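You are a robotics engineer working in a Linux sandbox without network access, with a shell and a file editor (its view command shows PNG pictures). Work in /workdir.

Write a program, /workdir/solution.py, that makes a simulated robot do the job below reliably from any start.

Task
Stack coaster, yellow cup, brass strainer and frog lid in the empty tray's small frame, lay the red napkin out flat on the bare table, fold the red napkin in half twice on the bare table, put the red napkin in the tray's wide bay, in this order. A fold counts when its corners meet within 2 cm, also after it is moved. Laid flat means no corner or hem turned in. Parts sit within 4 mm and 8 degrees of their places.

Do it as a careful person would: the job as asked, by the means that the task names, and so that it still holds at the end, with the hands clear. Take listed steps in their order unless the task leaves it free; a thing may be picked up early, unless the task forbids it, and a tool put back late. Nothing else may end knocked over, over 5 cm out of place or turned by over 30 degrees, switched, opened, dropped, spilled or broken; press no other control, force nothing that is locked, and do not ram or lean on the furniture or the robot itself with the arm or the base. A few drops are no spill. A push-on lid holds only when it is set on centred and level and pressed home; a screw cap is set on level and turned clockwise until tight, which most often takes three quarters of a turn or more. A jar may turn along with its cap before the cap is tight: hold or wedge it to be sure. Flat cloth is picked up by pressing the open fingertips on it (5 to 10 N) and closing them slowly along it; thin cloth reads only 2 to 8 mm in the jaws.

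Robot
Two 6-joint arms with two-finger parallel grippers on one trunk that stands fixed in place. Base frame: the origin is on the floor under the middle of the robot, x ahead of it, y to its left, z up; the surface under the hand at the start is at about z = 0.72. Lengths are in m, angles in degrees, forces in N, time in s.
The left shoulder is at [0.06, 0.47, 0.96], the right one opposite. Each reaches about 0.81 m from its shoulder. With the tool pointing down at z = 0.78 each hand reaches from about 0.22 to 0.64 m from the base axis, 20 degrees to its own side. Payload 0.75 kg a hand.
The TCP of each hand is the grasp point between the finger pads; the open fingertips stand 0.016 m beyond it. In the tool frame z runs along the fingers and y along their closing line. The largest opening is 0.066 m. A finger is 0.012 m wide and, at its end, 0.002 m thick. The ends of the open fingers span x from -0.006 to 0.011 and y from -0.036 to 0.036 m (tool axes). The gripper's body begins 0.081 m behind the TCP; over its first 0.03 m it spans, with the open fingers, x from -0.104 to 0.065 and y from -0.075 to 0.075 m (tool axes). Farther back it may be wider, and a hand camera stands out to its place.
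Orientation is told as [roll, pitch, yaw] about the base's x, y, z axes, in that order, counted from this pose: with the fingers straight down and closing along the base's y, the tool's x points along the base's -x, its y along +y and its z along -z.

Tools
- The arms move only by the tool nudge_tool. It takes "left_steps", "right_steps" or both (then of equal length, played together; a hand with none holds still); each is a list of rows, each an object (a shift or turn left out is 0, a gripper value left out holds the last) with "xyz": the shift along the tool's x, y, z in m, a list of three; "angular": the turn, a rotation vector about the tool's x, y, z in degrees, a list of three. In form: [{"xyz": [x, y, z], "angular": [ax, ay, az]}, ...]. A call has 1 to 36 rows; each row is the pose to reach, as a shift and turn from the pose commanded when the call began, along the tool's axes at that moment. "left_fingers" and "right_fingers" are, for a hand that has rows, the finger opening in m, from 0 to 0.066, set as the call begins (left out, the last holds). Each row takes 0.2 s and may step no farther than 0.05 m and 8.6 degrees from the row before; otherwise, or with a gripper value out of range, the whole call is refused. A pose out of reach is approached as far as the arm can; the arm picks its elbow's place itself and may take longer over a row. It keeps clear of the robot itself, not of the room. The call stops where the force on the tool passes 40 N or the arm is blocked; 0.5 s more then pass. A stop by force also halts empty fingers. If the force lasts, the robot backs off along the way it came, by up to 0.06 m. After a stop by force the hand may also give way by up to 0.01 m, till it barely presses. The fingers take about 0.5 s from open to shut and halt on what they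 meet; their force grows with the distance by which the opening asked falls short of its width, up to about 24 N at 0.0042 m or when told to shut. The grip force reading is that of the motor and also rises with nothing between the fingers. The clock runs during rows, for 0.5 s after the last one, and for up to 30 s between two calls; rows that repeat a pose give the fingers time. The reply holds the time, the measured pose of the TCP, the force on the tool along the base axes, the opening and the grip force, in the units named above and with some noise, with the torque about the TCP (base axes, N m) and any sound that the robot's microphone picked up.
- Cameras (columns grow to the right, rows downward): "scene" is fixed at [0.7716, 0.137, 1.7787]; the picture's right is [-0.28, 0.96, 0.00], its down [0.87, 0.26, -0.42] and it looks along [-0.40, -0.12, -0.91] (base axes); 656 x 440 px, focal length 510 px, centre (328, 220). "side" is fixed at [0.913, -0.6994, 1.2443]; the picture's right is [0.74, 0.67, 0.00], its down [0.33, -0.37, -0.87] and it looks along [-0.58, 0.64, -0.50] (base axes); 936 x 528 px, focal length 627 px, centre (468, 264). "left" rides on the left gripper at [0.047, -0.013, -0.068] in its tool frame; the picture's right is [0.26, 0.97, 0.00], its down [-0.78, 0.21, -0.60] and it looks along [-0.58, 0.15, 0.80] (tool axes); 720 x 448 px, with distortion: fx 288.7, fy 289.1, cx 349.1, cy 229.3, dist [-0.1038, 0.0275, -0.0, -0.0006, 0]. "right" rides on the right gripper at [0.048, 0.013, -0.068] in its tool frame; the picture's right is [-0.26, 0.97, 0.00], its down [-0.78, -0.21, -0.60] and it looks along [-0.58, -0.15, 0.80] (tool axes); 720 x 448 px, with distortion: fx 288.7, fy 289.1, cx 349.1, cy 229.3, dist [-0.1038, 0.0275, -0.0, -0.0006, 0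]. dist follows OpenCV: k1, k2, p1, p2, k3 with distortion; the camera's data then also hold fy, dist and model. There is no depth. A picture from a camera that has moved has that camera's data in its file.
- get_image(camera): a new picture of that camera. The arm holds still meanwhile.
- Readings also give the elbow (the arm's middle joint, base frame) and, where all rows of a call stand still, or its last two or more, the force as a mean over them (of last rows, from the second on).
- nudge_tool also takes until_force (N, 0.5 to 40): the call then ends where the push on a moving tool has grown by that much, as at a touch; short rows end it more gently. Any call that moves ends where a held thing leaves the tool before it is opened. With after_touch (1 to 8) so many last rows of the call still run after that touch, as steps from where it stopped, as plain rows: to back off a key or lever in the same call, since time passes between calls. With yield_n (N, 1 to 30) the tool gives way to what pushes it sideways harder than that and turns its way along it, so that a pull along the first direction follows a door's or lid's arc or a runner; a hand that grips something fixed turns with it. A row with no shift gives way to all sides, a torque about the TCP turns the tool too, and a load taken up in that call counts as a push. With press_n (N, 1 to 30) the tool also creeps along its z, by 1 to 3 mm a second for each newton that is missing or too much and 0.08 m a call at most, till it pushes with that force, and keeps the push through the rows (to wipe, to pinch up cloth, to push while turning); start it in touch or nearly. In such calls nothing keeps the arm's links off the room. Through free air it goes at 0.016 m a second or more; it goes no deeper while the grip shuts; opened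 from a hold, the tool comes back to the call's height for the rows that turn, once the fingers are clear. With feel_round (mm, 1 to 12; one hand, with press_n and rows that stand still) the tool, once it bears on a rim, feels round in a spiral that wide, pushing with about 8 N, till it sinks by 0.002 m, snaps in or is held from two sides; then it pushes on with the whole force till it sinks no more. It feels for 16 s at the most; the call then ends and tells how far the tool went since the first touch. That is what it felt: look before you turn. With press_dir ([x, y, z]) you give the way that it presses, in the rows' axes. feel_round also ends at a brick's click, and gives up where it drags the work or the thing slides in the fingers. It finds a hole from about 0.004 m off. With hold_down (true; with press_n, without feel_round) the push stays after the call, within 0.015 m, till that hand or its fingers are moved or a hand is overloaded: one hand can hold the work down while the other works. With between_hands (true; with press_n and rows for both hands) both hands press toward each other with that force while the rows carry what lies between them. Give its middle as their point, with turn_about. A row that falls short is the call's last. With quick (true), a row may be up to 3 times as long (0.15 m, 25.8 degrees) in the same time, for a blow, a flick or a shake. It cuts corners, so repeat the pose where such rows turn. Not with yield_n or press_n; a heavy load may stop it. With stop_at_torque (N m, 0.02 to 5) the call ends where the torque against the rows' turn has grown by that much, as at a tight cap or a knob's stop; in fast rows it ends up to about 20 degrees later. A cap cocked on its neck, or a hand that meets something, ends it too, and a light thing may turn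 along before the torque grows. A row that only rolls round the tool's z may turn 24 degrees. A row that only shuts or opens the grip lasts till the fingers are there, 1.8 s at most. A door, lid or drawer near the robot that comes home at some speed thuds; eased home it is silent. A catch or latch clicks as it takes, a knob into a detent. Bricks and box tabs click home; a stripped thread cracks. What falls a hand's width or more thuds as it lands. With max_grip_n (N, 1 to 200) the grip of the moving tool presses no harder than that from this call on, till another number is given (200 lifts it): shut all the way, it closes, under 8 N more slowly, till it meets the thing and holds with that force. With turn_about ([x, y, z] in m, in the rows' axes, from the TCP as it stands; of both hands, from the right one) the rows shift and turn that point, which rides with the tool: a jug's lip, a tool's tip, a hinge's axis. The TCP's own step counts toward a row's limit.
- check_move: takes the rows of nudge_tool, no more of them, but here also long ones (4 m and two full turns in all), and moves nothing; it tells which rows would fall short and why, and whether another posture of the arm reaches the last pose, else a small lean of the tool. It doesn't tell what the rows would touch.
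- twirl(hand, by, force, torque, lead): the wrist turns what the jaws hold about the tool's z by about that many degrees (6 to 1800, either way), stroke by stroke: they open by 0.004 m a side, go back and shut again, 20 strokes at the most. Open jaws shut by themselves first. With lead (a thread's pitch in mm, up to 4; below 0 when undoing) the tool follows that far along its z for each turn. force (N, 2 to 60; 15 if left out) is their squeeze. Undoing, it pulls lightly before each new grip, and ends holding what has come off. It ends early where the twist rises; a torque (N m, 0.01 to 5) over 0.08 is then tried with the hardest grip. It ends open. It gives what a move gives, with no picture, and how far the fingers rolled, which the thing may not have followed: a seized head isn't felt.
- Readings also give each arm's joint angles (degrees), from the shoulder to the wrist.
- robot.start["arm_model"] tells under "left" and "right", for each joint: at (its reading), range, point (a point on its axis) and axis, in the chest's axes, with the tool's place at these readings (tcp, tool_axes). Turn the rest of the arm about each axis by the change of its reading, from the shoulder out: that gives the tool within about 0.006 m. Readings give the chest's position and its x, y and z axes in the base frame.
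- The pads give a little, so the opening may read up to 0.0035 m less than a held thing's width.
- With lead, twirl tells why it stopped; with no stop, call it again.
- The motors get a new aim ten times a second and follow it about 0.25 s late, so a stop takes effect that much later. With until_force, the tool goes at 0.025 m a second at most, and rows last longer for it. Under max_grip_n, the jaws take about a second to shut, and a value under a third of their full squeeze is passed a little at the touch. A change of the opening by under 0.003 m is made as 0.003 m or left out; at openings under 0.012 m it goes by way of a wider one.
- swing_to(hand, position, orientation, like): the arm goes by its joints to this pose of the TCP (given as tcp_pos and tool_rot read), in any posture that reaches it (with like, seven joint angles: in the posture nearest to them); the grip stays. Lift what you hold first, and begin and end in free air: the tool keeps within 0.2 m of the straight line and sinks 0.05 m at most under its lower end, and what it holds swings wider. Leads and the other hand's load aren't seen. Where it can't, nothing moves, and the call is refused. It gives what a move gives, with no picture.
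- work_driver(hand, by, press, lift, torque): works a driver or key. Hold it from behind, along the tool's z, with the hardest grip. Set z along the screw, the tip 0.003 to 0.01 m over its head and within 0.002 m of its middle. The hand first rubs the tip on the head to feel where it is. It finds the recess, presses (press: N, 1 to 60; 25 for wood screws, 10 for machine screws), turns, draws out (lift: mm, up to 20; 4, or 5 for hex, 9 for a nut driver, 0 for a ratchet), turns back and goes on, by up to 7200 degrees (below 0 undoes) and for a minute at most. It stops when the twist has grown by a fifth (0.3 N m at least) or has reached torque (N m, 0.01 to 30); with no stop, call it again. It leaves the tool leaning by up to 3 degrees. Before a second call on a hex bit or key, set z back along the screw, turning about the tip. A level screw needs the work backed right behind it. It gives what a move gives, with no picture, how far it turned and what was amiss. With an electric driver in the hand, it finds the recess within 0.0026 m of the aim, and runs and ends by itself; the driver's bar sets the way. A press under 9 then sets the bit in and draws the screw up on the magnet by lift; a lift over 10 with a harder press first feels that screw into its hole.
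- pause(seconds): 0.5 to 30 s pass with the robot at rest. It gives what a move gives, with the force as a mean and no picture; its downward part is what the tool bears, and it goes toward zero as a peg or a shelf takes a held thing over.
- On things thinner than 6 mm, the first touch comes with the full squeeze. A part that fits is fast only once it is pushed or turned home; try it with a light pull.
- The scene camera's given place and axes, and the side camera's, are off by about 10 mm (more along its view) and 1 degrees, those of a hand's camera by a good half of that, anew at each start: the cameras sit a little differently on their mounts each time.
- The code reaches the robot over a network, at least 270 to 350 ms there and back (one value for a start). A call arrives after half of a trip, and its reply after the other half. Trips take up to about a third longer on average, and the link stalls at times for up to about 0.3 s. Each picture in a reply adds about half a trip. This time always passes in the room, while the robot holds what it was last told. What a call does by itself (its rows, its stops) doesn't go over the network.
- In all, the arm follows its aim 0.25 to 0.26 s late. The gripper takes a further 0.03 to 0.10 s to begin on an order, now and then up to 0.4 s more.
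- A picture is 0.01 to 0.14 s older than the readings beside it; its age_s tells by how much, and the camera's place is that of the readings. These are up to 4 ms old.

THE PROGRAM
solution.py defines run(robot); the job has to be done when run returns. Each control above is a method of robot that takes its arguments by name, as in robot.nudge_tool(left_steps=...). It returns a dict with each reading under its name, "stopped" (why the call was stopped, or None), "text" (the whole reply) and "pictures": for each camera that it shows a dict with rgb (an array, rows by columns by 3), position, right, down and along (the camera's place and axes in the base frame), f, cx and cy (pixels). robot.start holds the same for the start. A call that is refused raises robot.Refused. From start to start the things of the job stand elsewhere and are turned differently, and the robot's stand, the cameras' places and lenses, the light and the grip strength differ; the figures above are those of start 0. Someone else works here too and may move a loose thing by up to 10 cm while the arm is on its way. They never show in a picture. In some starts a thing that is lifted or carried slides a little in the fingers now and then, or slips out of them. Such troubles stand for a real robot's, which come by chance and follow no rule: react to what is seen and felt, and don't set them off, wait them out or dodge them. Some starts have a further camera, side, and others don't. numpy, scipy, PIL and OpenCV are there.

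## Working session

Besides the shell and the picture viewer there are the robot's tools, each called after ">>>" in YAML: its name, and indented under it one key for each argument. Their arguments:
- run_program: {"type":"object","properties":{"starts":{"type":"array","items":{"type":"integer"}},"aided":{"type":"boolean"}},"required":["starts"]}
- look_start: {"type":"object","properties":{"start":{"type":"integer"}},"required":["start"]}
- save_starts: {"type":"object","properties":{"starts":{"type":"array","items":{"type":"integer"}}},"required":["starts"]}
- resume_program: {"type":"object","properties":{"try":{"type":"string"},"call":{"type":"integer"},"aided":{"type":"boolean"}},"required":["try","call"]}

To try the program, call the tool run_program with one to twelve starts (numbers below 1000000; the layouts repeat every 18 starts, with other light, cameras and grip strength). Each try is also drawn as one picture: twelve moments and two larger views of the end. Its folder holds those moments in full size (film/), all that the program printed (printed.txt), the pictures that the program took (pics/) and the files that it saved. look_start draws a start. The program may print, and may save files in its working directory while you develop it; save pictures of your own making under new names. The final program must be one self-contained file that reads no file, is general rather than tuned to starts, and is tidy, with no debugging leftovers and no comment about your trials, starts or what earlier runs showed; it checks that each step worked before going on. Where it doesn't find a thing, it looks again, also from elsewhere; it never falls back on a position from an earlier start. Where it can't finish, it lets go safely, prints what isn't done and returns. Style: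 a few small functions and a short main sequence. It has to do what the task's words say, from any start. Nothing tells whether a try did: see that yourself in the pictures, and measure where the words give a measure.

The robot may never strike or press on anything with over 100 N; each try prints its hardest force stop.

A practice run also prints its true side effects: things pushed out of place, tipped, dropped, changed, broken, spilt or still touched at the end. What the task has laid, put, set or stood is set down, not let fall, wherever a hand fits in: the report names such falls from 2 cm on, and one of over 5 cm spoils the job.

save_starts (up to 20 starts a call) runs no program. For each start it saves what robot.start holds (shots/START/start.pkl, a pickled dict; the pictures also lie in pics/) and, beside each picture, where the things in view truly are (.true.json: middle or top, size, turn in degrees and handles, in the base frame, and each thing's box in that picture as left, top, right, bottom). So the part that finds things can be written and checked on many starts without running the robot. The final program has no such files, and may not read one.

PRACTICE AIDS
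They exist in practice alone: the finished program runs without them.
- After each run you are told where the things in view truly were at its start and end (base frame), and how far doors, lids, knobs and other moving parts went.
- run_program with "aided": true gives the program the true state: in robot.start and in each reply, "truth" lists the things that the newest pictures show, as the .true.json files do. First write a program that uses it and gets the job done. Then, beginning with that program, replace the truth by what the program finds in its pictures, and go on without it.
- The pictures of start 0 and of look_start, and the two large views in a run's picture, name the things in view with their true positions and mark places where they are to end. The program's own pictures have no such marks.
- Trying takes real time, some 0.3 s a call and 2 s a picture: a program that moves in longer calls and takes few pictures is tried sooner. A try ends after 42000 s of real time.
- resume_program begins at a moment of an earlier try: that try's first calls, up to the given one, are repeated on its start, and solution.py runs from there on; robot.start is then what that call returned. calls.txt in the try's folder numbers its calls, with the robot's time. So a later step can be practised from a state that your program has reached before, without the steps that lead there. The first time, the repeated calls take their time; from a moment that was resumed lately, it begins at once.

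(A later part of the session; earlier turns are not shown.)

```bash
cd /workdir; cat src/h_fold.py src/h_turn.py src/i_main.py
```

```text
# ---------------------------------------------------------------- the first fold
# The hands pinch both ends of the napkin's middle line and lift it by them. Then they draw it toward the robot
# and down, so that the two hanging halves come to lie on each other.
P = {}

RIDGE = (0.001, 20, 6, 3)    # how readily hands yield that hold this line
HEMS = ([0, 3], [1, 2])      # near and far corner of the left and the right hem
PINCH, PRESS = 0.033, 8      # finger opening and force with which the pinch begins
# Stations of the draw: distance from its end, height, and tilt of the hands.
DRAW = [(.21, .15, 10), (.21, .125, 10), (.16, .095, 10), (.11, .08, 15), (.055, .055, 25), (0, .02, 35)]


def radial(arm, point, line):
    """The heading along a line that points away from the arm's shoulder."""
    outward = heading(point - arm.shoulder)
    return outward + wrap(line - outward, 180)


def hem_axes(corners, hem):
    """The directions along a hem, and out of the cloth there."""
    near, far = corners[hem]
    along = unit(far - near)
    return along, np.cross(along, UP) * np.sign(np.cross(along, UP) @ (near - corners.mean(0)))


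def hem_ends(outlines, corners, hem):
    """Both ends of a hem, each in the outline for its corner; None where hidden."""
    along, out = hem_axes(corners, hem)
    return [outlines[k].farthest(corners[k], way * along + .3 * out) for k, way in zip(hem, (-1, 1))]


def corner_outlines(rig, corners):
    """The napkin's outline at each corner, as the hand on that side sees it from above."""
    outlines, line = {}, heading(corners[0] - corners[1])
    for pair in zip(*HEMS):
        rig.travel({arm: aimed(at_height(corners[k], 0), radial(arm, corners.mean(0), line), 0, .09)
                    for arm, k in zip(rig.arms, pair)}, over=.07, grip=.06)
        for arm, k in zip(rig.arms, pair):
            outlines[k] = Outline(rig.look(arm), .6 * corners[k] + .4 * corners.mean(0), .14)
    return outlines


def hem_middle(whole, outlines, corners, hem):
    """The point that is to be pinched, or None if the hem is not where it was."""
    (along, out), ends = hem_axes(corners, hem), hem_ends(outlines, corners, hem)
    if any(end is None for end in ends):
        return None
    middle = np.mean(ends, 0) - along * .001
    rim = np.vstack([whole.rim] + [outlines[k].rim[outlines[k].real] for k in hem]) - middle
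    rim = rim[(np.abs(rim @ along) < .03) & (np.abs(rim @ out) < .035)]
    return at_height(middle + out * (np.median(rim @ out) - .012), .002) if len(rim) > 30 else None


def line_grips(rig, points):
    """Both hands' poses on two points: in reach, clear of each other and leaning inward a little."""
    leans, line = np.arange(-50, 51, 5), heading(points[0] - points[1])
    picks = np.indices((len(leans), len(leans))).reshape(2, -1)
    poses = {arm: np.array([edge_pose(point, radial(arm, np.mean(points, 0), line), lean) for lean in leans])[pick]
             for arm, point, pick in zip(rig.arms, points, picks)}
    strain = rig.room.strain(poses, {arm: PINCH + .008 for arm in rig.arms}, rig.arms).max(1)
    best = np.argmin(((leans[picks] - 15) ** 2).sum(0) / 1e6 + strain)
    DBG('grips', leans[picks[:, best]], strain[best], points)
    return {arm: poses[arm][best] for arm in poses} if strain[best] < Room.MARGIN else None


def bear_down(rig, shifts, grip=None):
    """Presses the hands on the table while their fingertips swing along it, about the point where the arm gives."""
    swings = {arm: np.r_[shift[:2], 0, np.cross(shift, UP) / .28] for arm, shift in shifts.items()}
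    down = -unit(sum(arm.pose[2, :3] for arm in shifts))
    rig.send({arm: [arm.row(nudged(arm.sent, swing * share)) for share in (.5, 1, 1)] for arm, swing in swings.items()},
             grip, {"press_n": PRESS, "press_dir": down.tolist()})


def land(rig, arm, goal):
    """Presses the open fingertips on the cloth, again and again until they are centred on the goal."""
    aim, inward = goal, unit((arm.shoulder - goal[:3, 3]) * [1, 1, 0])
    for attempt in range(4):
        for height in (.05, .03)[not attempt:]:
            rig.move(lifted({arm: aim}, height))
        rig.move({arm: aim}, speed=0.04, free=False)
        bear_down(rig, {arm: inward * .0056})
        miss = (arm.tip - goal[:3, 3]) * [1, 1, 0]
        DBG('land', arm, goal)
        if abs(miss @ goal[:3, 1]) < .0015 and norm(miss) < .004:
            break
        aim = shifted(aim, -miss)


def iron(rig, arm, goal):
    """Presses flat the pleat that an earlier pinch has left."""
    for width in (.026, .004):
        rig.move(lifted({arm: goal}, .025), grip=width)
        rig.move({arm: goal}, speed=0.04, free=False)
        rig.press(arm, 10, 3)
        rig.move(lifted({arm: goal}, .04))
    rig.move(lifted({arm: goal}, .04), grip=PINCH)


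def pinch_line(rig, goals, pleated):
    """Shuts both hands on the cloth at once, so that one ridge rises between them."""
    rig.travel(lifted(goals, .04), over=.06, give=RIDGE, grip=PINCH, max_grip_n=200)
    for arm in pleated:
        iron(rig, arm, goals[arm])
    DBG('before', goals, PINCH)
    for arm in sorted(goals, key=lambda arm: goals[arm][0, 3]):
        land(rig, arm, goals[arm])
    DBG('stage', goals, PINCH)
    for width in (PINCH - .008, PINCH - .016):
        bear_down(rig, {arm: (goals[arm][:3, 3] - arm.tip) * .8 for arm in goals}, width)
        DBG('stage', goals, PINCH)
    rig.stay(rig.arms, grip=0)


def uneven(rig, before, goals):
    """The hands that hold no cloth, or have not drawn it in alike from both sides."""
    corners, view, arms = before.corners(), rig.look(), []
    after = [Outline(view, corner, .07) for corner in corners]
    for arm, hem in zip(rig.arms, HEMS):
        along, drift = hem_axes(corners, hem)[0], arm.tip - goals[arm][:3, 3]
        ends = zip(hem_ends([before] * 4, corners, hem), hem_ends(after, corners, hem), (1, -1))
        drawn = [way * ((new - old - drift) @ along + .002) for old, new, way in ends if old is not None and new is not None]
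        DBG('drawn', arm, drawn)
        even = drawn and np.ptp(drawn) < .013 and abs(np.mean(drawn) - .014) < .008
        arms += [] if even and has_cloth(arm) else [arm]
    return arms


def pinch_middle(rig):
    """Pinches the napkin's middle line, anew while the pinch is uneven. Returns the line's length, or None."""
    pleated = []
    for attempt in range(3):
        outline = overview(rig)
        corners = outline.corners()
        outlines = corner_outlines(rig, corners)
        points = [hem_middle(outline, outlines, corners, hem) for hem in HEMS]
        if goals := all(point is not None for point in points) and line_grips(rig, points):
            pinch_line(rig, goals, pleated)
            pleated = uneven(rig, outline, goals)
            if not pleated or (attempt == 2 and has_cloth(*rig.arms)):
                return norm(points[0] - points[1])
            bear_down(rig, {arm: 0 * UP for arm in rig.arms}, PINCH)
            let_go(rig, rig.arms, PINCH)
    return None


def carried(held, place, yaw, tilt):
    """The hands that hold a line, moved so that it lies at a place across a heading, and tilted toward that."""
    left, right = (pose[:3, 3] for pose in held.values())
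    motion = level(place, yaw) @ np.linalg.inv(level(at_height((left + right) / 2, 0), heading(left - right) - 90))
    return {arm: tilted(motion @ pose, yaw, tilt) for arm, pose in held.items()}


def draw_stations(held, end):
    return [carried(held, end + [ahead, 0, height], 0, tilt) for ahead, height, tilt in DRAW]


def draw_ends(rig):
    """Points where the draw can end, each with a cost: best with a gap to the dish, and in reach of the left hand."""
    x = max(rig.room.edge + .016, .305)
    low, high = lane(rig.room, x, SIDE / 2 + .012)
    ends = [at_height([x + ahead, aside], 0)
            for aside in np.linspace(max(low, -.1), max(min(high, .12), low), 13) for ahead in (0, .012, .025)]
    return [(abs(end[1] - max(.045, low + .07)) + abs(end[0] - .33) + 4 * max(norm((end - rig.left.shoulder)[:2]) - .55, 0), end)
            for end in ends]


def easiest_end(rig, held):
    """The end of the draw for which the hands have to turn aside least."""
    def cost(option):
        stations = fill(draw_stations(held, option[1]), 0.04, 12)
        eased, strain = rig.ease(stations, RIDGE)
        twist = max(norm(gap(planned[arm], poses[arm])[1][::2]) for planned, poses in zip(stations, eased) for arm in held)
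        return option[0] + 15 * strain + .2 * twist

    return min(draw_ends(rig), key=cost)[1]


def draw_down(rig, slack):
    """Lifts the pinched line, pulls it taut, draws the napkin down toward the robot and lets go."""
    line = rig.left.tip - rig.right.tip
    held = {arm: shifted(arm.pose, unit(line) * slack * side / 2) for arm, side in zip(rig.arms, (1, -1))}
    (ahead, height, tilt), yaw, end = DRAW[0], wrap(heading(line) - 90), easiest_end(rig, held)
    first, last = at_height(rig.right.tip + line / 2, height), end + [ahead, 0, height]
    rig.steer(lifted(held, .03), give=RIDGE, speed=0.08)
    rig.steer(lifted(held, height - .005), give=RIDGE, speed=0.08)
    rig.steer(*[carried(held, first + (last - first) * share ** 2, yaw * (1 - share), tilt * share)
                for share in (.25, .5, .75, 1)], give=RIDGE, speed=0.1)
    rig.steer(*draw_stations(held, end)[1:], give=RIDGE, speed=0.06)
    DBG('down', end)
    rig.stay(rig.arms, grip=.025)
    rig.steer({arm: shifted(arm.pose, [-.012, 0, .03]) for arm in rig.arms}, speed=0.05)
    rig.steer(lifted(now(rig.arms), .05), give=FREE)


def fold_once(rig):
    """Folds the flat napkin in half. True if it then lies as a neat strip."""
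    length = pinch_middle(rig)
    if not length:
        return False
    draw_down(rig, np.clip(P.get('taut', .266) - length, .01, .03))
    return overview(rig).fills(.283, .143, .018)


# ---------------------------------------------------------------- the second fold, and stowing
# One hand lifts an end of the folded napkin a little by its crease. The other one passes a finger under the raised
# hem and along it to the open corner. So it takes all layers there by their faces, flat and in line.

# Stations of that finger: shares of its depth and of the hem, height and share of its roll; and height of the crease.
SLIDE = [(-.9, 1, .03, 1, .05), (-.3, 1, .014, 1, .05), (.95, 1, .004, 1, .05), (1, .45, .003, .5, .048), (1, 0, .003, 0, .025)]


class End:
    """The right (side 1) or left end of the folded napkin. Its axes run into the cloth, to the crease and up."""

    def __init__(self, corner, yaw, side, opposite=None):
        self.corner, self.yaw, self.side, self.opposite = at_height(corner, 0), yaw, side, opposite
        self.axes = np.array([toward(yaw), toward(yaw + 90 * side), UP])

    def at(self, *offset):
        return self.corner + np.array(offset) @ self.axes

    def sight(self, view):
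        """Puts the open corner where a picture shows it. False if it does not."""
        corner = Outline(view, self.corner, .08, .006).squared(self.corner, -self.axes[:2])
        DBG('sight', self, corner)
        self.corner = self.corner if corner is None else corner
        return corner is not None

    def crease_hand(self, tip, share):
        """The hand that holds the crease, after a share of the turn."""
        return tilted(hand_pose(tip, self.yaw + 190 + 135 * share), self.yaw - 125, 32)

    def corner_hand(self, tip, tilt, lean, roll=0):
        """The hand that holds the open corner, tilted into the cloth, leaning and rolled away from the crease."""
        return tilted(hand_pose(tip, self.yaw - (90 + roll) * self.side, lean), self.yaw, tilt)


def standing(pose, width, point):
    """The tilted hand, opened to a width, with the middle of its lower fingertip just over a point."""
    edge = apply(pose, [[x, -np.sign(pose[2, 1]) * (width / 2 + .002), 0] for x in (-.006, .011)])
    return shifted(pose, point - np.r_[edge.mean(0)[:2], edge[:, 2].min()])


def pinch_crease(rig, arm, end, guess, along):
    """Pins the layers near the crease's end with one fingertip, and rolls the crease up against it with the other."""
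    width, tilt = P.get('w', .036), P.get('tilt', 7)
    rig.travel({arm: aimed(guess, end.yaw + 180, 20, .09)}, grip=width, max_grip_n=200)
    crease = Outline(rig.look(arm), guess, .07, .006).squared(guess, end.axes[:2] * [[-1], [1]])
    if crease is None:
        return False
    DBG('crease', end, crease)
    goal = cheapest(rig, arm, [(abs(lean - 20), standing(tilted(hand_pose(crease, end.yaw + 180, lean), end.yaw - 90 * end.side, tilt),
                                                         width, crease + [along, .012, .002] @ end.axes))
                               for lean in range(5, 51, 5)], width)
    rig.steer({arm: shifted(goal, UP * .03)})
    rig.lower({arm: goal}, hover=.012, within=.003)
    for grip in (width, .026, .016, 0):
        rig.press(arm, P.get('fm', 5), 3, grip=grip)
        DBG('closing', arm)
    DBG('pinched', end, arm)
    return has_cloth(arm)


def ear_length(view):
    """How far the cloth reaches up the lower finger of the open hand."""
    backs, across = np.meshgrid(np.arange(0, .05, .001), -np.sign(view.hand[2, 1]) * np.arange(.018, .04, .001))
    tints = view.from_above(apply(view.hand, np.dstack([0 * backs - .012, across, -backs])))[0]
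    return .007 + .65 * backs[tints[..., 0] - tints[..., 1] > .2].max(initial=0)


def take_corner(rig, arm, lifter, end, bite):
    """Raises the pinched crease, slides a finger in under it and on to the open corner, and shuts the hand there."""
    def raised(height):
        return {lifter: shifted(pinch, [0, -height ** 2 / .22, height] @ end.axes)}

    def slide(tilt, lean, back, roll):
        run = (lifter.tip - end.corner) @ end.axes[1] - bite
        return [{arm: standing(end.corner_hand(end.corner, tilt, lean - back * rolled, roll * rolled), OPEN,
                               end.at(into * bite, bite - .005 + run * share, height))} | raised(crease)
                for into, share, height, rolled, crease in SLIDE]

    pinch = tilted(lifter.pose, end.yaw - 90 * end.side, max(30 - np.degrees(abs(lifter.pose[2, 1])), 0))
    rig.steer(raised(.03), raised(.05), speed=0.05)
    if not (end.sight(rig.look(arm)) and has_cloth(lifter)):
        rig.steer(raised(.015), speed=0.05)
        return False
    way = min((slide(*angles) for angles in product((57, 53, 49, 45), (10, -5), (0, 12, 24), (0, 15, 30))),
              key=lambda way: max(rig.strain(way), .002))
    for part in (way[:2], way[2:3], way[3:]):
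        rig.steer(*part, give=(.001, 5, 10, 10), speed=0.05)
        DBG('slide', end, arm)
    finger = arm.pose[:3, 1] * -np.sign(arm.pose[2, 1]) * arm.width / 2
    end.bite, end.span = end.axes @ (arm.tip + finger - end.corner), (pinch[:3, 3] - arm.tip) @ end.axes[1]
    end.ear = ear_length(rig.look(arm))
    rig.steer({arm: shifted(arm.pose, .6 * finger)}, give=FREE, grip=0, speed=0.03)
    return has_cloth(arm, lifter)


def slip_off(rig, arm):
    """Opens the hand a little and draws it back along its fingers."""
    rig.stay([arm], grip=.024)
    rig.steer({arm: arm.pose @ frame(position=-UP * .05)}, give=FREE, speed=0.06)


def take_end(rig, side, along, bite, thickness):
    """Takes an end of the folded napkin in both hands, anew while layers are missing. Returns the end, or None."""
    lifter, taker = rig.arms[::side]
    for least in (thickness, 0, 0):
        corners = overview(rig).corners()
        crease, corner, opposite = corners[[1, 2, 3] if side > 0 else [0, 3, 2]]
        end = End(corner, heading(side * np.array([1, -1, -1, 1]) @ corners), side, opposite)
        DBG('end', end)
        rig.travel({taker: end.corner_hand(end.at(-.03, -.01, .085), 30, 0)}, grip=OPEN, max_grip_n=200)
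        taken = pinch_crease(rig, lifter, end, crease, along) and take_corner(rig, taker, lifter, end, bite)
        DBG('taken', end, taken)
        if taken and taker.width > least:
            return end
        for arm in (taker, lifter):
            slip_off(rig, arm)
    return None


def turn_over(rig, end):
    """Draws the strip along by its held end, turns that over like a page and lays it on the other end.

    How high the end is lifted sets the length of the upper half. If that is short, it drags the lower corner along.
    """
    def hands(angle, radius):
        ray, share = [-np.cos(np.radians(angle)), 0, np.sin(np.radians(angle))] @ far.axes, angle / 180
        tip = far.at(-SIDE / 2, end.bite[1] - P.get('out', .003) * share, .004) + ray * radius
        return {rig.left: far.crease_hand(tip + far.axes[1] * (end.span - .002 - .002 * share) + ray * (end.ear - .008) * share, share),
                rig.right: far.corner_hand(tip, 60 - 50 * share, 10)}

    def swing(*stations):
        rig.steer(*[hands(*station) for station in stations], give=(.002, 15, 20, 15), speed=0.06)
        view, lower, before = rig.look(rig.right), End(far.corner, -90, -1), far.corner
        view.clear[:, :int(view.project(rig.right.tip)[0]) + 10] = 0
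        lower.sight(view)
        far.corner = lower.corner
        DBG('far', far)
        return far.corner[1] - before[1]

    x, y, _ = end.opposite
    clear = DISH.place[1] + .085 * np.abs(toward(DISH.yaw)).sum()
    far, lift, reach = End([x, min(max(clear + SIDE / 2 + .01, (x - .42) / 2), y)], 90, 1), SIDE / 2 - end.ear - P.get('lift', .013), SIDE / 2 - end.ear - P.get('reach', .011)
    first = hands(25, .09)
    ahead = far.axes[0] * max(rig.right.tip[1] - first[rig.right][1, 3] - .02, 0)
    rig.steer({arm: shifted(first[arm], ahead) for arm in rig.arms}, give=(.002, 15, 20, 15), speed=0.06, free=False)
    swing((25, .09), (60, .08))
    for attempt in range(3):
        swing((90, lift), (120, lift - .005))
        dragged = swing((145, reach), (165, reach))
        if dragged < .005:
            break
        swing((130, lift - .015))
        lift += dragged / 2
    rig.steer(hands(P.get('last', 174), reach), give=(.002, 15, 20, 15), speed=0.04, free=False)
    DBG('far', far)
    smooth_off(rig, rig.arms, far.axes[0])


def smooth_off(rig, arms, way):
    """Lets go of corners that stand up between the fingers, and wipes them down along a way."""
    rig.stay(arms, grip=P.get('op', .026))
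    DBG('off', arms[-1])
    rig.steer({arm: shifted(arm.pose, way * P.get('wipe', .045) + UP * .004) for arm in arms}, give=(.002, 15, 20, 15), speed=0.04)
    DBG('off', arms[-1])
    rig.steer(lifted(now(arms), .07), give=FREE)


def fold_again(rig):
    """Folds the strip in half."""
    end = take_end(rig, 1, P.get('along2', .025), P.get('bite2', .028), 0)
    if not end:
        return False
    turn_over(rig, end)
    return overview(rig).fills(.145, .14, .018)


def fold_napkin(rig):
    """Lays the napkin out and folds it twice; begins anew if a fold does not come out."""
    for attempt in range(P.get('tries', 3)):
        lay_out(rig)
        if fold_once(rig) and fold_again(rig):
            return
        let_go(rig, rig.arms)
    raise Trouble("the corners do not meet")


# Stations of the hand that lays the folded napkin down: x, y and height from its middle, lean and tilt.
STAND = [(-.005, -.07, .19, 30, 0), (-.005, -.074, .15, 30, 5), (.012, -.055, .122, 20, 15), (.02, -.012, .095, 13, 28),
         (.024, .018, .058, 12, 38), (.032, .028, .03, 12, 40), (.044, .032, .02, 12, 40)]


def make_room(rig):
    """Draws the folded napkin away from the stack, if a hand would not fit between them."""
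    corners = overview(rig).corners()
    by = corners[[0, 3], 1].mean() - TRAY.place[1] + .3
    if by > .015:
        tow(rig, corners[1:3].mean(0) + [0, .035, 0], toward(-90) * by)


def stow(rig):
    """Lifts the folded napkin by its open corner, stands it on its fold in the tray's wide bay and lays it down."""
    def hand(place, x, y, height, lean, tilt):
        return {rig.left: place @ tilted(hand_pose([x, y, height], 0, lean), -90, tilt)}

    make_room(rig)
    end = take_end(rig, -1, P.get('along3', .04), P.get('bite3', .035), P.get('thick', .0024))
    if not end:
        raise Trouble("cannot pick up the folded napkin")
    slip_off(rig, rig.right)
    park(rig, [rig.right])
    here, bay = level(end.at(.07, .07, 0), end.yaw + 90), TRAY.pose @ frame(position=[0, .044, .006])
    rig.steer(*[hand(here, *station) for station in ((.04, .03, .07, 15, 32), (.01, .02, .13, 25, 15), (-.02, .03, .19, 30, 0))], speed=0.08)
    DBG('carry', 'up')
    rig.travel(hand(bay, 0, -.02, .28, 30, 0), over=.29, give=HELD, speed=0.12)
    for way in (STAND[:2], STAND[2:4], STAND[4:]):
        rig.steer(*[hand(bay, *station) for station in way], give=(.002, 15, 20, 15), speed=0.07)
        DBG('carry', 'lay')
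    slip_off(rig, rig.left)
    DBG('off', rig.left)
    if not overview(rig).fills(.145, .14, .03):
        raise Trouble("the napkin has come unfolded")


def DBG(*a):
    pass


# ---------------------------------------------------------------- the job

def withdraw(rig):
    """Sets down whatever the hands still hold, and takes them clear."""
    for arm in rig.arms:
        if .0006 < arm.width < .059:
            floor = rig.room.top_near(arm.tip, .03) + .003
            rig.move({arm: shifted(arm.pose, UP * min(0, floor - arm.tip[2]))}, speed=0.04, free=False, until_force=10)
            rig.stay([arm], grip=OPEN)
            rig.move(lifted(now([arm]), .06), speed=0.06)
    park(rig)


def run(robot):
    rig = Rig(robot)
    steps = {"find the things": survey,
             **{f"stack the {part.name}": partial(stack, part=part) for part in PARTS},
             "lay out and fold the napkin": fold_napkin,
             "put the napkin in the tray": stow}
    try:
        for name in list(steps):
            steps[name](rig)
            del steps[name]
    except Trouble as trouble:
        print(f"Not done: {'; '.join(steps)}. Reason: {trouble}.")
        with suppress(Trouble):
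            withdraw(rig)
```

```bash
cd /workdir; cat src/d_survey.py src/e_stack.py
```

```text
# ---------------------------------------------------------------- the survey

def park(rig, arms=None):
    """Takes the hands up and out of the scene camera's way."""
    goals = {arm: hand_pose([.16, .22 * side, .97], -70 * side) for arm, side in zip(rig.arms, (1, -1))
             if arm in (arms or rig.arms) and norm(arm.tip - [.16, .22 * side, .97]) > 0.03}
    if goals:
        rig.travel(goals, grip=OPEN)


def find_crate(view):
    """The corner of the tall yellow crate that is nearest to the work, or None."""
    red, yellow, light = np.moveaxis(view.tints - view.mount.wood, -1, 0)
    labels, _ = ndimage.label(ndimage.binary_opening((yellow - 1.5 * red + light.clip(0) / 2 > .4) & (view.clear > 0)))
    sizes = np.bincount(labels[labels > 0], minlength=1)
    if sizes.max() < 1200:
        return None
    pixels = np.argwhere(labels == sizes.argmax())[:, ::-1]
    rim, foot = (np.percentile(view.ground(pixels, height), 0.2, axis=0) for height in (0.31, 0))
    return np.maximum(rim, foot - 0.012)


def find_edge(view):
    """How far ahead the table begins."""
    points = grid([TRAY.place[0] - .17, DISH.place[1] + .13], TRAY.place - [.085, .15, 0], .003)
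    tints = np.median(view.from_above(points)[0], 1) * [3, 3, 1]
    return points[1 + norm(tints[2:] - tints[:-2]).argmax(), 0, 0] + .005


def mark(room, *things):
    """Tells the room where these things stand."""
    for thing in things:
        top = thing.hull[:, 2].max() + {LID: 0.025, DISH: 0.005}.get(thing, 0.002)
        room.put(thing.name, thing.place + UP * top / 2, [*thing.half, top / 2], thing.yaw)


def furnish(room, scene, over_tray, margin):
    """Tells the room where the table's edge, the tray, the dish and the crate are."""
    room.edge = find_edge(scene)
    mark(room, TRAY, DISH)
    corner = find_crate(over_tray)
    if corner is not None:
        room.put("crate", at_height(corner + 0.2, 0.155), np.array([.2, .2, .155]) + margin)


def find_parts(view, parts, low, high):
    """The poses of those parts that show in a picture, each where it matches best and no other has been found."""
    view, found = view.without(), {}
    for part in parts:
        pose, score = part.spot(view, low, high)
        if score > 0.55:
            found[part] = pose
            cv2.fillConvexPoly(view.clear, cv2.convexHull(view.project(apply(pose, part.hull)).astype(np.int32)), 0)
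    return found


def lookouts(rig, scene):
    """Yields the scene picture, and then as long as it takes pictures of the table from the hands."""
    yield scene
    for aside, arm in product((.2, .35), rig.arms):
        target = at_height(TRAY.place + [.12, -aside, 0], 0)
        rig.travel({arm: aimed(target, heading(target - arm.shoulder), 20, .25)})
        yield rig.look(arm)
        park(rig)


def first_look(rig):
    """Finds the tray and the dish roughly in the scene picture."""
    for attempt in range(3):
        view, missing = rig.look(), []
        for thing, low, high in ((TRAY, [.2, 0], [.65, .6]), (DISH, [.2, -.6], [.75, 0])):
            pose, score = thing.spot(view, low, high, cell=0.004)
            thing.put(pose)
            missing += [thing.name] * bool(score < 0.45)
        if not missing:
            return view
    raise Trouble("cannot find the " + ", ".join(missing))


def locate_parts(rig, scene):
    """Finds the parts roughly."""
    found = {}
    for view in lookouts(rig, scene):
        found = find_parts(view, PARTS, [TRAY.place[0] - .14, DISH.place[1] + .13], TRAY.place + [.35, .02, 0]) | found
        if len(found) == len(PARTS):
            for part, pose in found.items():
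                part.put(pose)
            return
    raise Trouble("cannot find the " + ", ".join(part.name for part in PARTS if part not in found))


def tour(rig):
    """Pictures of the things from both hands, in many postures."""
    near = sorted((part.place for part in PARTS), key=lambda place: norm(place - rig.right.shoulder))
    tray, dish, middle = TRAY.place, DISH.place, (near[0] + near[1]) / 2
    stops = [((tray, 0, 0, .24), (near[0], 30, 35, .2)),
             ((tray, 35, 0, .15), (middle, 70, 40, .14)),
             ((tray - [0, .06, 0], -20, 15, .1), (near[0], 120, 20, .12)),
             ((tray, -70, -10, .17), (dish, 90, 15, .15)),
             ((near[2], -30, 35, .16), (dish, 0, 0, .2)),
             ((middle, -100, 30, .13), (dish, -45, 15, .11)),
             ((near[0], -30, 15, .11), (dish, 20, -20, .13))]
    views = []
    for stop in stops:
        rig.travel({arm: aimed(*aim) for arm, aim in zip(rig.arms, stop)}, over=0.09)
        views += [rig.look(arm) for arm in rig.arms]
    return views


def fingertips(arm, views):
    """A term that ties a hand's camera to its open fingertips, which are dark in all its pictures."""
    view = views[0]
    light = np.sort([view.rgb.max(2) for view in views], 0)[-2]
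    dark = np.argwhere(ndimage.binary_opening(light < 0.6 * np.exp(arm.wood[2]), np.ones((2, 2))))[:, ::-1]
    tips = np.array([[.006, side * (view.width / 2 + .0005), 0] for side in (-1, 1)])

    def pixels(points):
        return view.project(apply(view.hand, points))

    near = [dark[norm(dark - pixel) < 60] for pixel in pixels(tips)]
    if not all(map(len, near)):
        raise Trouble(f"cannot see the {arm.side} fingertips")
    found = [part[np.argmax(part @ way)] for part, way in zip(near, pixels(tips * [1, .97, 1] + UP * .002) - pixels(tips))]
    return lambda: np.repeat(pixels(tips) - found, 25), arm


def sighting(thing, view):
    """A term that ties a thing to where its colour shows in a picture, or None."""
    if not view.shows(thing.place, 0.55):
        return None
    pose, score = thing.spot(view, thing.place - .06, thing.place + .06, cell=0.004, yaw=thing.yaw)
    pixel = view.project(pose[:3, 3] + UP * thing.height)
    return (lambda: view.project(thing.place + UP * thing.height) - pixel, view.mount, thing) if score > 0.6 else None


def calibrate(rig, views):
    """Finds the errors of the arms and the cameras, together with the places of the things."""
    unknowns = [*rig.arms, rig.stand, *THINGS]
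    tips = [fingertips(arm, [view for view in views if view.mount is arm]) for arm in rig.arms]
    adjust(tips, unknowns, 5)
    sightings = [term for view in views for thing in THINGS if (term := sighting(thing, view))]
    for scale in (12, 5, 2, 2):
        adjust(tips + sightings, unknowns, scale)
    for reach in (16, 16, 12, 12, 10, 8, 8, 6, 6, 5, 4, 4, 3, 3):
        edges = [thing.edges(view, reach) for view in views for thing in THINGS if view.shows(thing.place, 0.55)]
        adjust(tips + [term for term, _ in edges], unknowns, max(reach / 4, 0.6), rounds=2)
    return np.mean([share for _, share in edges])


def survey(rig):
    """Finds all things and calibrates the arms and the cameras on them."""
    for attempt in range(2):
        park(rig)
        views = [first_look(rig)]
        rig.travel({rig.left: aimed(TRAY.place, 0, 0, .24)})
        views.append(rig.look(rig.left))
        furnish(rig.room, *views, 0.03)
        locate_parts(rig, views[0])
        if calibrate(rig, views[:1] + tour(rig)) > 0.45:
            return furnish(rig.room, *views, 0.003)
    raise Trouble("the cameras do not agree on where the things are")


def look_over(rig):
    """A scene picture with the hands out of the way. Finds the tray and the dish again if they have moved."""
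    park(rig)
    view = rig.look()
    for thing in (TRAY, DISH):
        pose, score = thing.spot(view, thing.place - .12, thing.place + .12, cell=0.004)
        if score > 0.45 and norm(pose[:3, 3] - thing.place) > .015:
            thing.put(pose)
            thing.fit([view])
            mark(rig.room, thing)
    return view


# ---------------------------------------------------------------- the stack

# Height of the fingertips over a part's foot when it is held, and of its foot over the table in the stack.
GRIP = {COASTER: .0038, CUP: .031, STRAINER: .0235, LID: .0035}
SEAT = {COASTER: .006, CUP: .020, STRAINER: .048, LID: .0735}
# How much of a part's outline shows clearly when it sits in its place.
CLEARLY = {COASTER: .62, CUP: .65, STRAINER: .55, LID: .5}
NO_WAY = 1e4


def seat(part):
    """The part's pose in the stack."""
    return TRAY.pose @ frame(position=[0, -.094, SEAT[part]])


def grip_pose(part, place, yaw, lean):
    sine = np.sin(np.radians(lean))
    return hand_pose(place + UP * (GRIP[part] + .007 * abs(sine)) + toward(yaw) * .006 * sine, yaw, lean)


def easiest(rig, arm, part, pose, lean, slack=0, stretch=0):
    """The heading at which the arm grips a part in this pose most easily, and what that costs."""
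    outward = heading(pose[:3, 3] - arm.shoulder)
    turns = np.arange(-90, 91, 10) if part.round else np.add.outer([0, 180], [-slack, 0, slack]).ravel()
    yaws = outward + wrap(turns + (0 if part.round else heading(pose[:3, 0]) - outward))
    poses = [shifted(grip_pose(part, pose[:3, 3], yaw, lean), UP * rise) for yaw in yaws for rise in (0, .05)]
    over = rig.room.arm_strain(arm, np.array(poses), OPEN, stretch)[1].reshape(len(yaws), -1).max(1)
    costs = 3000 * np.maximum(over + .012, 0) + np.abs(yaws - outward) / 10 + NO_WAY * (over > .003)
    costs += 0 if part.round else 2 * np.abs(wrap(turns, 180))
    return costs.min(), yaws[costs.argmin()]


def plan_grip(rig, part, start, goal, stretch=0):
    """The cost, arm, lean and headings of the best grip to take a part up and set it down at the goal."""
    plans = []
    for arm in rig.arms:
        for lean in range(-40, 56 if part is CUP else 46, 5):
            cost, taken = easiest(rig, arm, part, start, lean, 9, stretch)
            more, put = easiest(rig, arm, part, goal, lean)
            plans.append((cost + more + abs(lean - 5) + 20 * (arm is rig.right), arm, lean, taken, put))
    return min(plans, key=lambda plan: plan[0])


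def find_again(rig, part):
    """Looks for a part that is not where it was, first with the scene camera, then with the hands'."""
    for view in lookouts(rig, look_over(rig)):
        for pose in find_parts(view, [part], DISH.place - [.25, .1, 0], TRAY.place + [.38, .2, 0]).values():
            stacked = norm((pose - seat(part))[:2, 3]) < .03
            part.put(shifted(pose, UP * (SEAT[part] if stacked else .007) * (rig.room.top_near(pose[:3, 3], 0) > TABLE)))
            if part.fit([view]) > 0.3:
                return
    raise Trouble(f"cannot find the {part.name}")


def still_there(part, view):
    """Refines a part's place in a picture. False if it is not to be seen near where it was."""
    before = part.pose
    part.put(before, part.LYING / 6)
    return part.fit([view]) > 0.25 and norm(part.place - before[:3, 3]) < 0.012


def holds(arm):
    return 0.046 < arm.width < 0.059


def take(rig, arm, part, yaw, lean):
    """Looks at a part on the way down to it, grips and lifts it. False if it had moved or is not held."""
    for rise in (.1, .02 + part.height):
        pose = shifted(grip_pose(part, part.place, yaw, lean), UP * rise)
        rig.travel({arm: pose if rise < .1 else aimed(pose[:3, 3] - UP * rise, yaw, lean, rise)},
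                   over=.13 * (rise == .1), grip=OPEN)
        if part.place[2] < TABLE + .04 and not still_there(part, rig.look(arm)):
            return False
    goal = {arm: grip_pose(part, part.place, yaw, lean)}
    if rig.move(lifted(goal, .025), speed=0.07) and rig.lower(goal, within=.002):
        rig.stay([arm], grip=0, max_grip_n=22)
    across = level([0, 0, 0], heading(arm.pose[:3, 1]) - 90)
    centred = part.place + across[:3, 1] * ((arm.tip - part.place) @ across[:3, 1])
    part.in_hand = np.linalg.inv(arm.pose) @ shifted(across, centred)
    rig.move(lifted(now([arm]), .025), speed=0.06, grip=None if holds(arm) else OPEN)
    return holds(arm)


def in_hand(rig, arm, part):
    """Measures how the part sits in the fingers."""
    part.put(arm.pose @ part.in_hand, part.LOOSE * (1 if part.round else np.array([1, .3, 1, .2, 1, .3])))
    if part.fit([rig.look(arm)], (24, 16, 10, 6, 4, 3)) > 0.25:
        part.in_hand = np.linalg.inv(arm.pose) @ part.pose


def carry(rig, arm, part, end):
    """Takes the held part to just above the hand's end pose, on the lowest way round or over the other things."""
    def route(aside):
        bend = {arm: shifted(arm.halfway(arm.pose, end), np.cross(unit(end[:3, 3] - arm.tip), UP) * aside)}
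        way = [now([arm]), *fill([now([arm]), bend, {arm: end}], 0.02, 12)]
        feet = np.array([(station[arm] @ part.in_hand)[:3, 3] for station in way])
        rises = np.array([min(rig.room.top_near(foot, part.half.max() + .03) - TABLE, .085) for foot in feet]) + .018
        way, strain = rig.ease([lifted(*pair) for pair in zip(way, TABLE + rises - feet[:, 2])], give)
        return rises.sum() + 100 * max(strain, .002) + (feet[1:, 0].min() < rig.room.edge + .05), way

    give = (0.003, 10, 10, 5)
    rig.steer(*min(map(route, (0, .05, -.05, .1, -.1)), key=lambda option: option[0])[1], give=give, speed=0.12)


def set_down(rig, arm, part, goal, yaw):
    """Carries the held part to its goal and sets it down there. False if it is lost on the way."""
    def hand(rise):
        spin = yaw + 90 - heading((goal @ np.linalg.inv(part.in_hand))[:3, 1])
        spin = spin if part.round else 180 * round(spin / 180)
        return {arm: shifted(goal @ level([0, 0, 0], spin) @ np.linalg.inv(part.in_hand), UP * rise)}

    carry(rig, arm, part, hand(0)[arm])
    clear = rig.room.top_near(goal[:3, 3], 0) - goal[2, 3]
    for rise in (.024, .012):
        if not holds(arm):
            return False
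        rig.move(hand(clear + rise), speed=0.06)
        in_hand(rig, arm, part)
    for attempt in range(3):
        rig.lower(hand(.002 * (part is LID)), min(clear, .003) + .005, .0008, part.in_hand[:3, 3])
        if norm((arm.pose @ part.in_hand - goal)[:2, 3]) < .0014:
            break
    part.put(arm.pose @ part.in_hand)
    rig.stay([arm], grip=arm.width + .008)
    rig.move(lifted(now([arm]), .02), speed=0.04)
    rig.move(lifted(now([arm]), .03), grip=OPEN)
    return True


def drag(rig, part, goal):
    """Draws a flat part over the table with shut fingertips."""
    arm = rig.left
    touch = unit(at_height(arm.shoulder - part.place, -TABLE)) * .01 + UP * part.hull[:, 2].max()
    outward, places = heading(part.place - arm.shoulder), np.linspace(part.place, goal[:3, 3], 5)
    way, strain = min((rig.ease([{arm: hand_pose(place + touch, outward + side, 30)} for place in places], HELD, 0)
                       for side in (0, 45, 90)), key=lambda way: max(way[1], .002))
    if strain > Room.MARGIN:
        raise Trouble(f"cannot reach the {part.name}")
    rig.travel({arm: way[0][arm] @ frame(position=[.01, 0, -.07])}, grip=OPEN)
    if still_there(part, rig.look(arm)):
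        rig.move(lifted(way[0], .02), lifted(way[0], .003), grip=0, speed=0.04)
        rig.press(arm, 4, 4)
        rig.move(*[lifted(station, arm.tip[2] - way[0][arm][2, 3]) for station in way[1:]], speed=0.04, **arm.pressing(4))
        rig.steer(lifted(now([arm]), .04), speed=0.08)


def bring_nearer(rig, part):
    """Moves a part that no hand can take to the stack to a free spot from which one can."""
    options = []
    for way in range(90, 300, 30):
        for distance in np.arange(.025, .23, .025):
            goal = shifted(part.pose, toward(way) * distance)
            if max(rig.room.top_near(point, .012) for point in apply(goal, part.hull[4::9])) == TABLE:
                cost, *plan = plan_grip(rig, part, part.pose, goal, .018) if part.round else [0]
                options.append((cost + plan_grip(rig, part, goal, seat(part))[0] + 200 * distance, goal, plan))
            elif not part.round:
                break
    cost, goal, plan = min(options, key=lambda option: option[0], default=(NO_WAY, None, None))
    if cost >= NO_WAY:
        raise Trouble(f"cannot reach the {part.name}")
    if part.round:
        shift(rig, part, goal, *plan)
    else:
        drag(rig, part, goal)


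def shift(rig, part, goal, arm, lean, taken, put):
    park(rig, [other for other in rig.arms if other is not arm])
    return take(rig, arm, part, taken, lean) and set_down(rig, arm, part, goal, put)


def seated(rig, arm, part, within):
    """Measures a part on the stack from two sides, and tells whether it sits in its place."""
    goal, views = seat(part), []
    outward = heading(goal[:3, 3] - arm.shoulder)
    for side in (-45, 35):
        rig.travel({arm: aimed(goal[:3, 3] + UP * part.height, outward + side, 0, .085)}, over=0)
        views.append(rig.look(arm))
    TRAY.put(TRAY.pose, TRAY.LYING / 4)
    TRAY.fit([view.without(part) for view in views])
    shape, sway = BORE if part is STRAINER else part, .12 if part is CUP else .005
    shape.put(seat(part), np.array([.003, .003, .001, sway, sway, .03]))
    clear = shape.fit(views, (8, 5, 4, 3)) > CLEARLY[part]
    good = clear and norm(shape.error[:2]) < within and norm(shape.error[3:5]) < .056 and abs(shape.error[5]) < .02
    guesses = [(2 * good, shape.pose)]
    for by in [] if good else [0 * UP] + [toward(way) * far for way in range(0, 360, 60) for far in (.007, .015)]:
        shape.put(shifted(seat(part), by), part.LOOSE * [1, 1, .3, 1, 1, 2])
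        guesses.append((shape.fit(views), shape.pose))
    part.put(max(guesses, key=lambda guess: guess[0])[1])
    return good


def stack(rig, part):
    """Puts one part on the stack."""
    mark(rig.room, *PARTS)
    del rig.room.boxes[part.name]
    for attempt in range(8):
        cost, *plan = plan_grip(rig, part, part.pose, seat(part))
        if cost >= NO_WAY:
            bring_nearer(rig, part)
        if cost >= NO_WAY or not shift(rig, part, seat(part), *plan):
            find_again(rig, part)
        elif seated(rig, plan[0], part, .0028 + .0002 * attempt):
            return mark(rig.room, part)
    raise Trouble(f"the {part.name} does not sit in its place")
```

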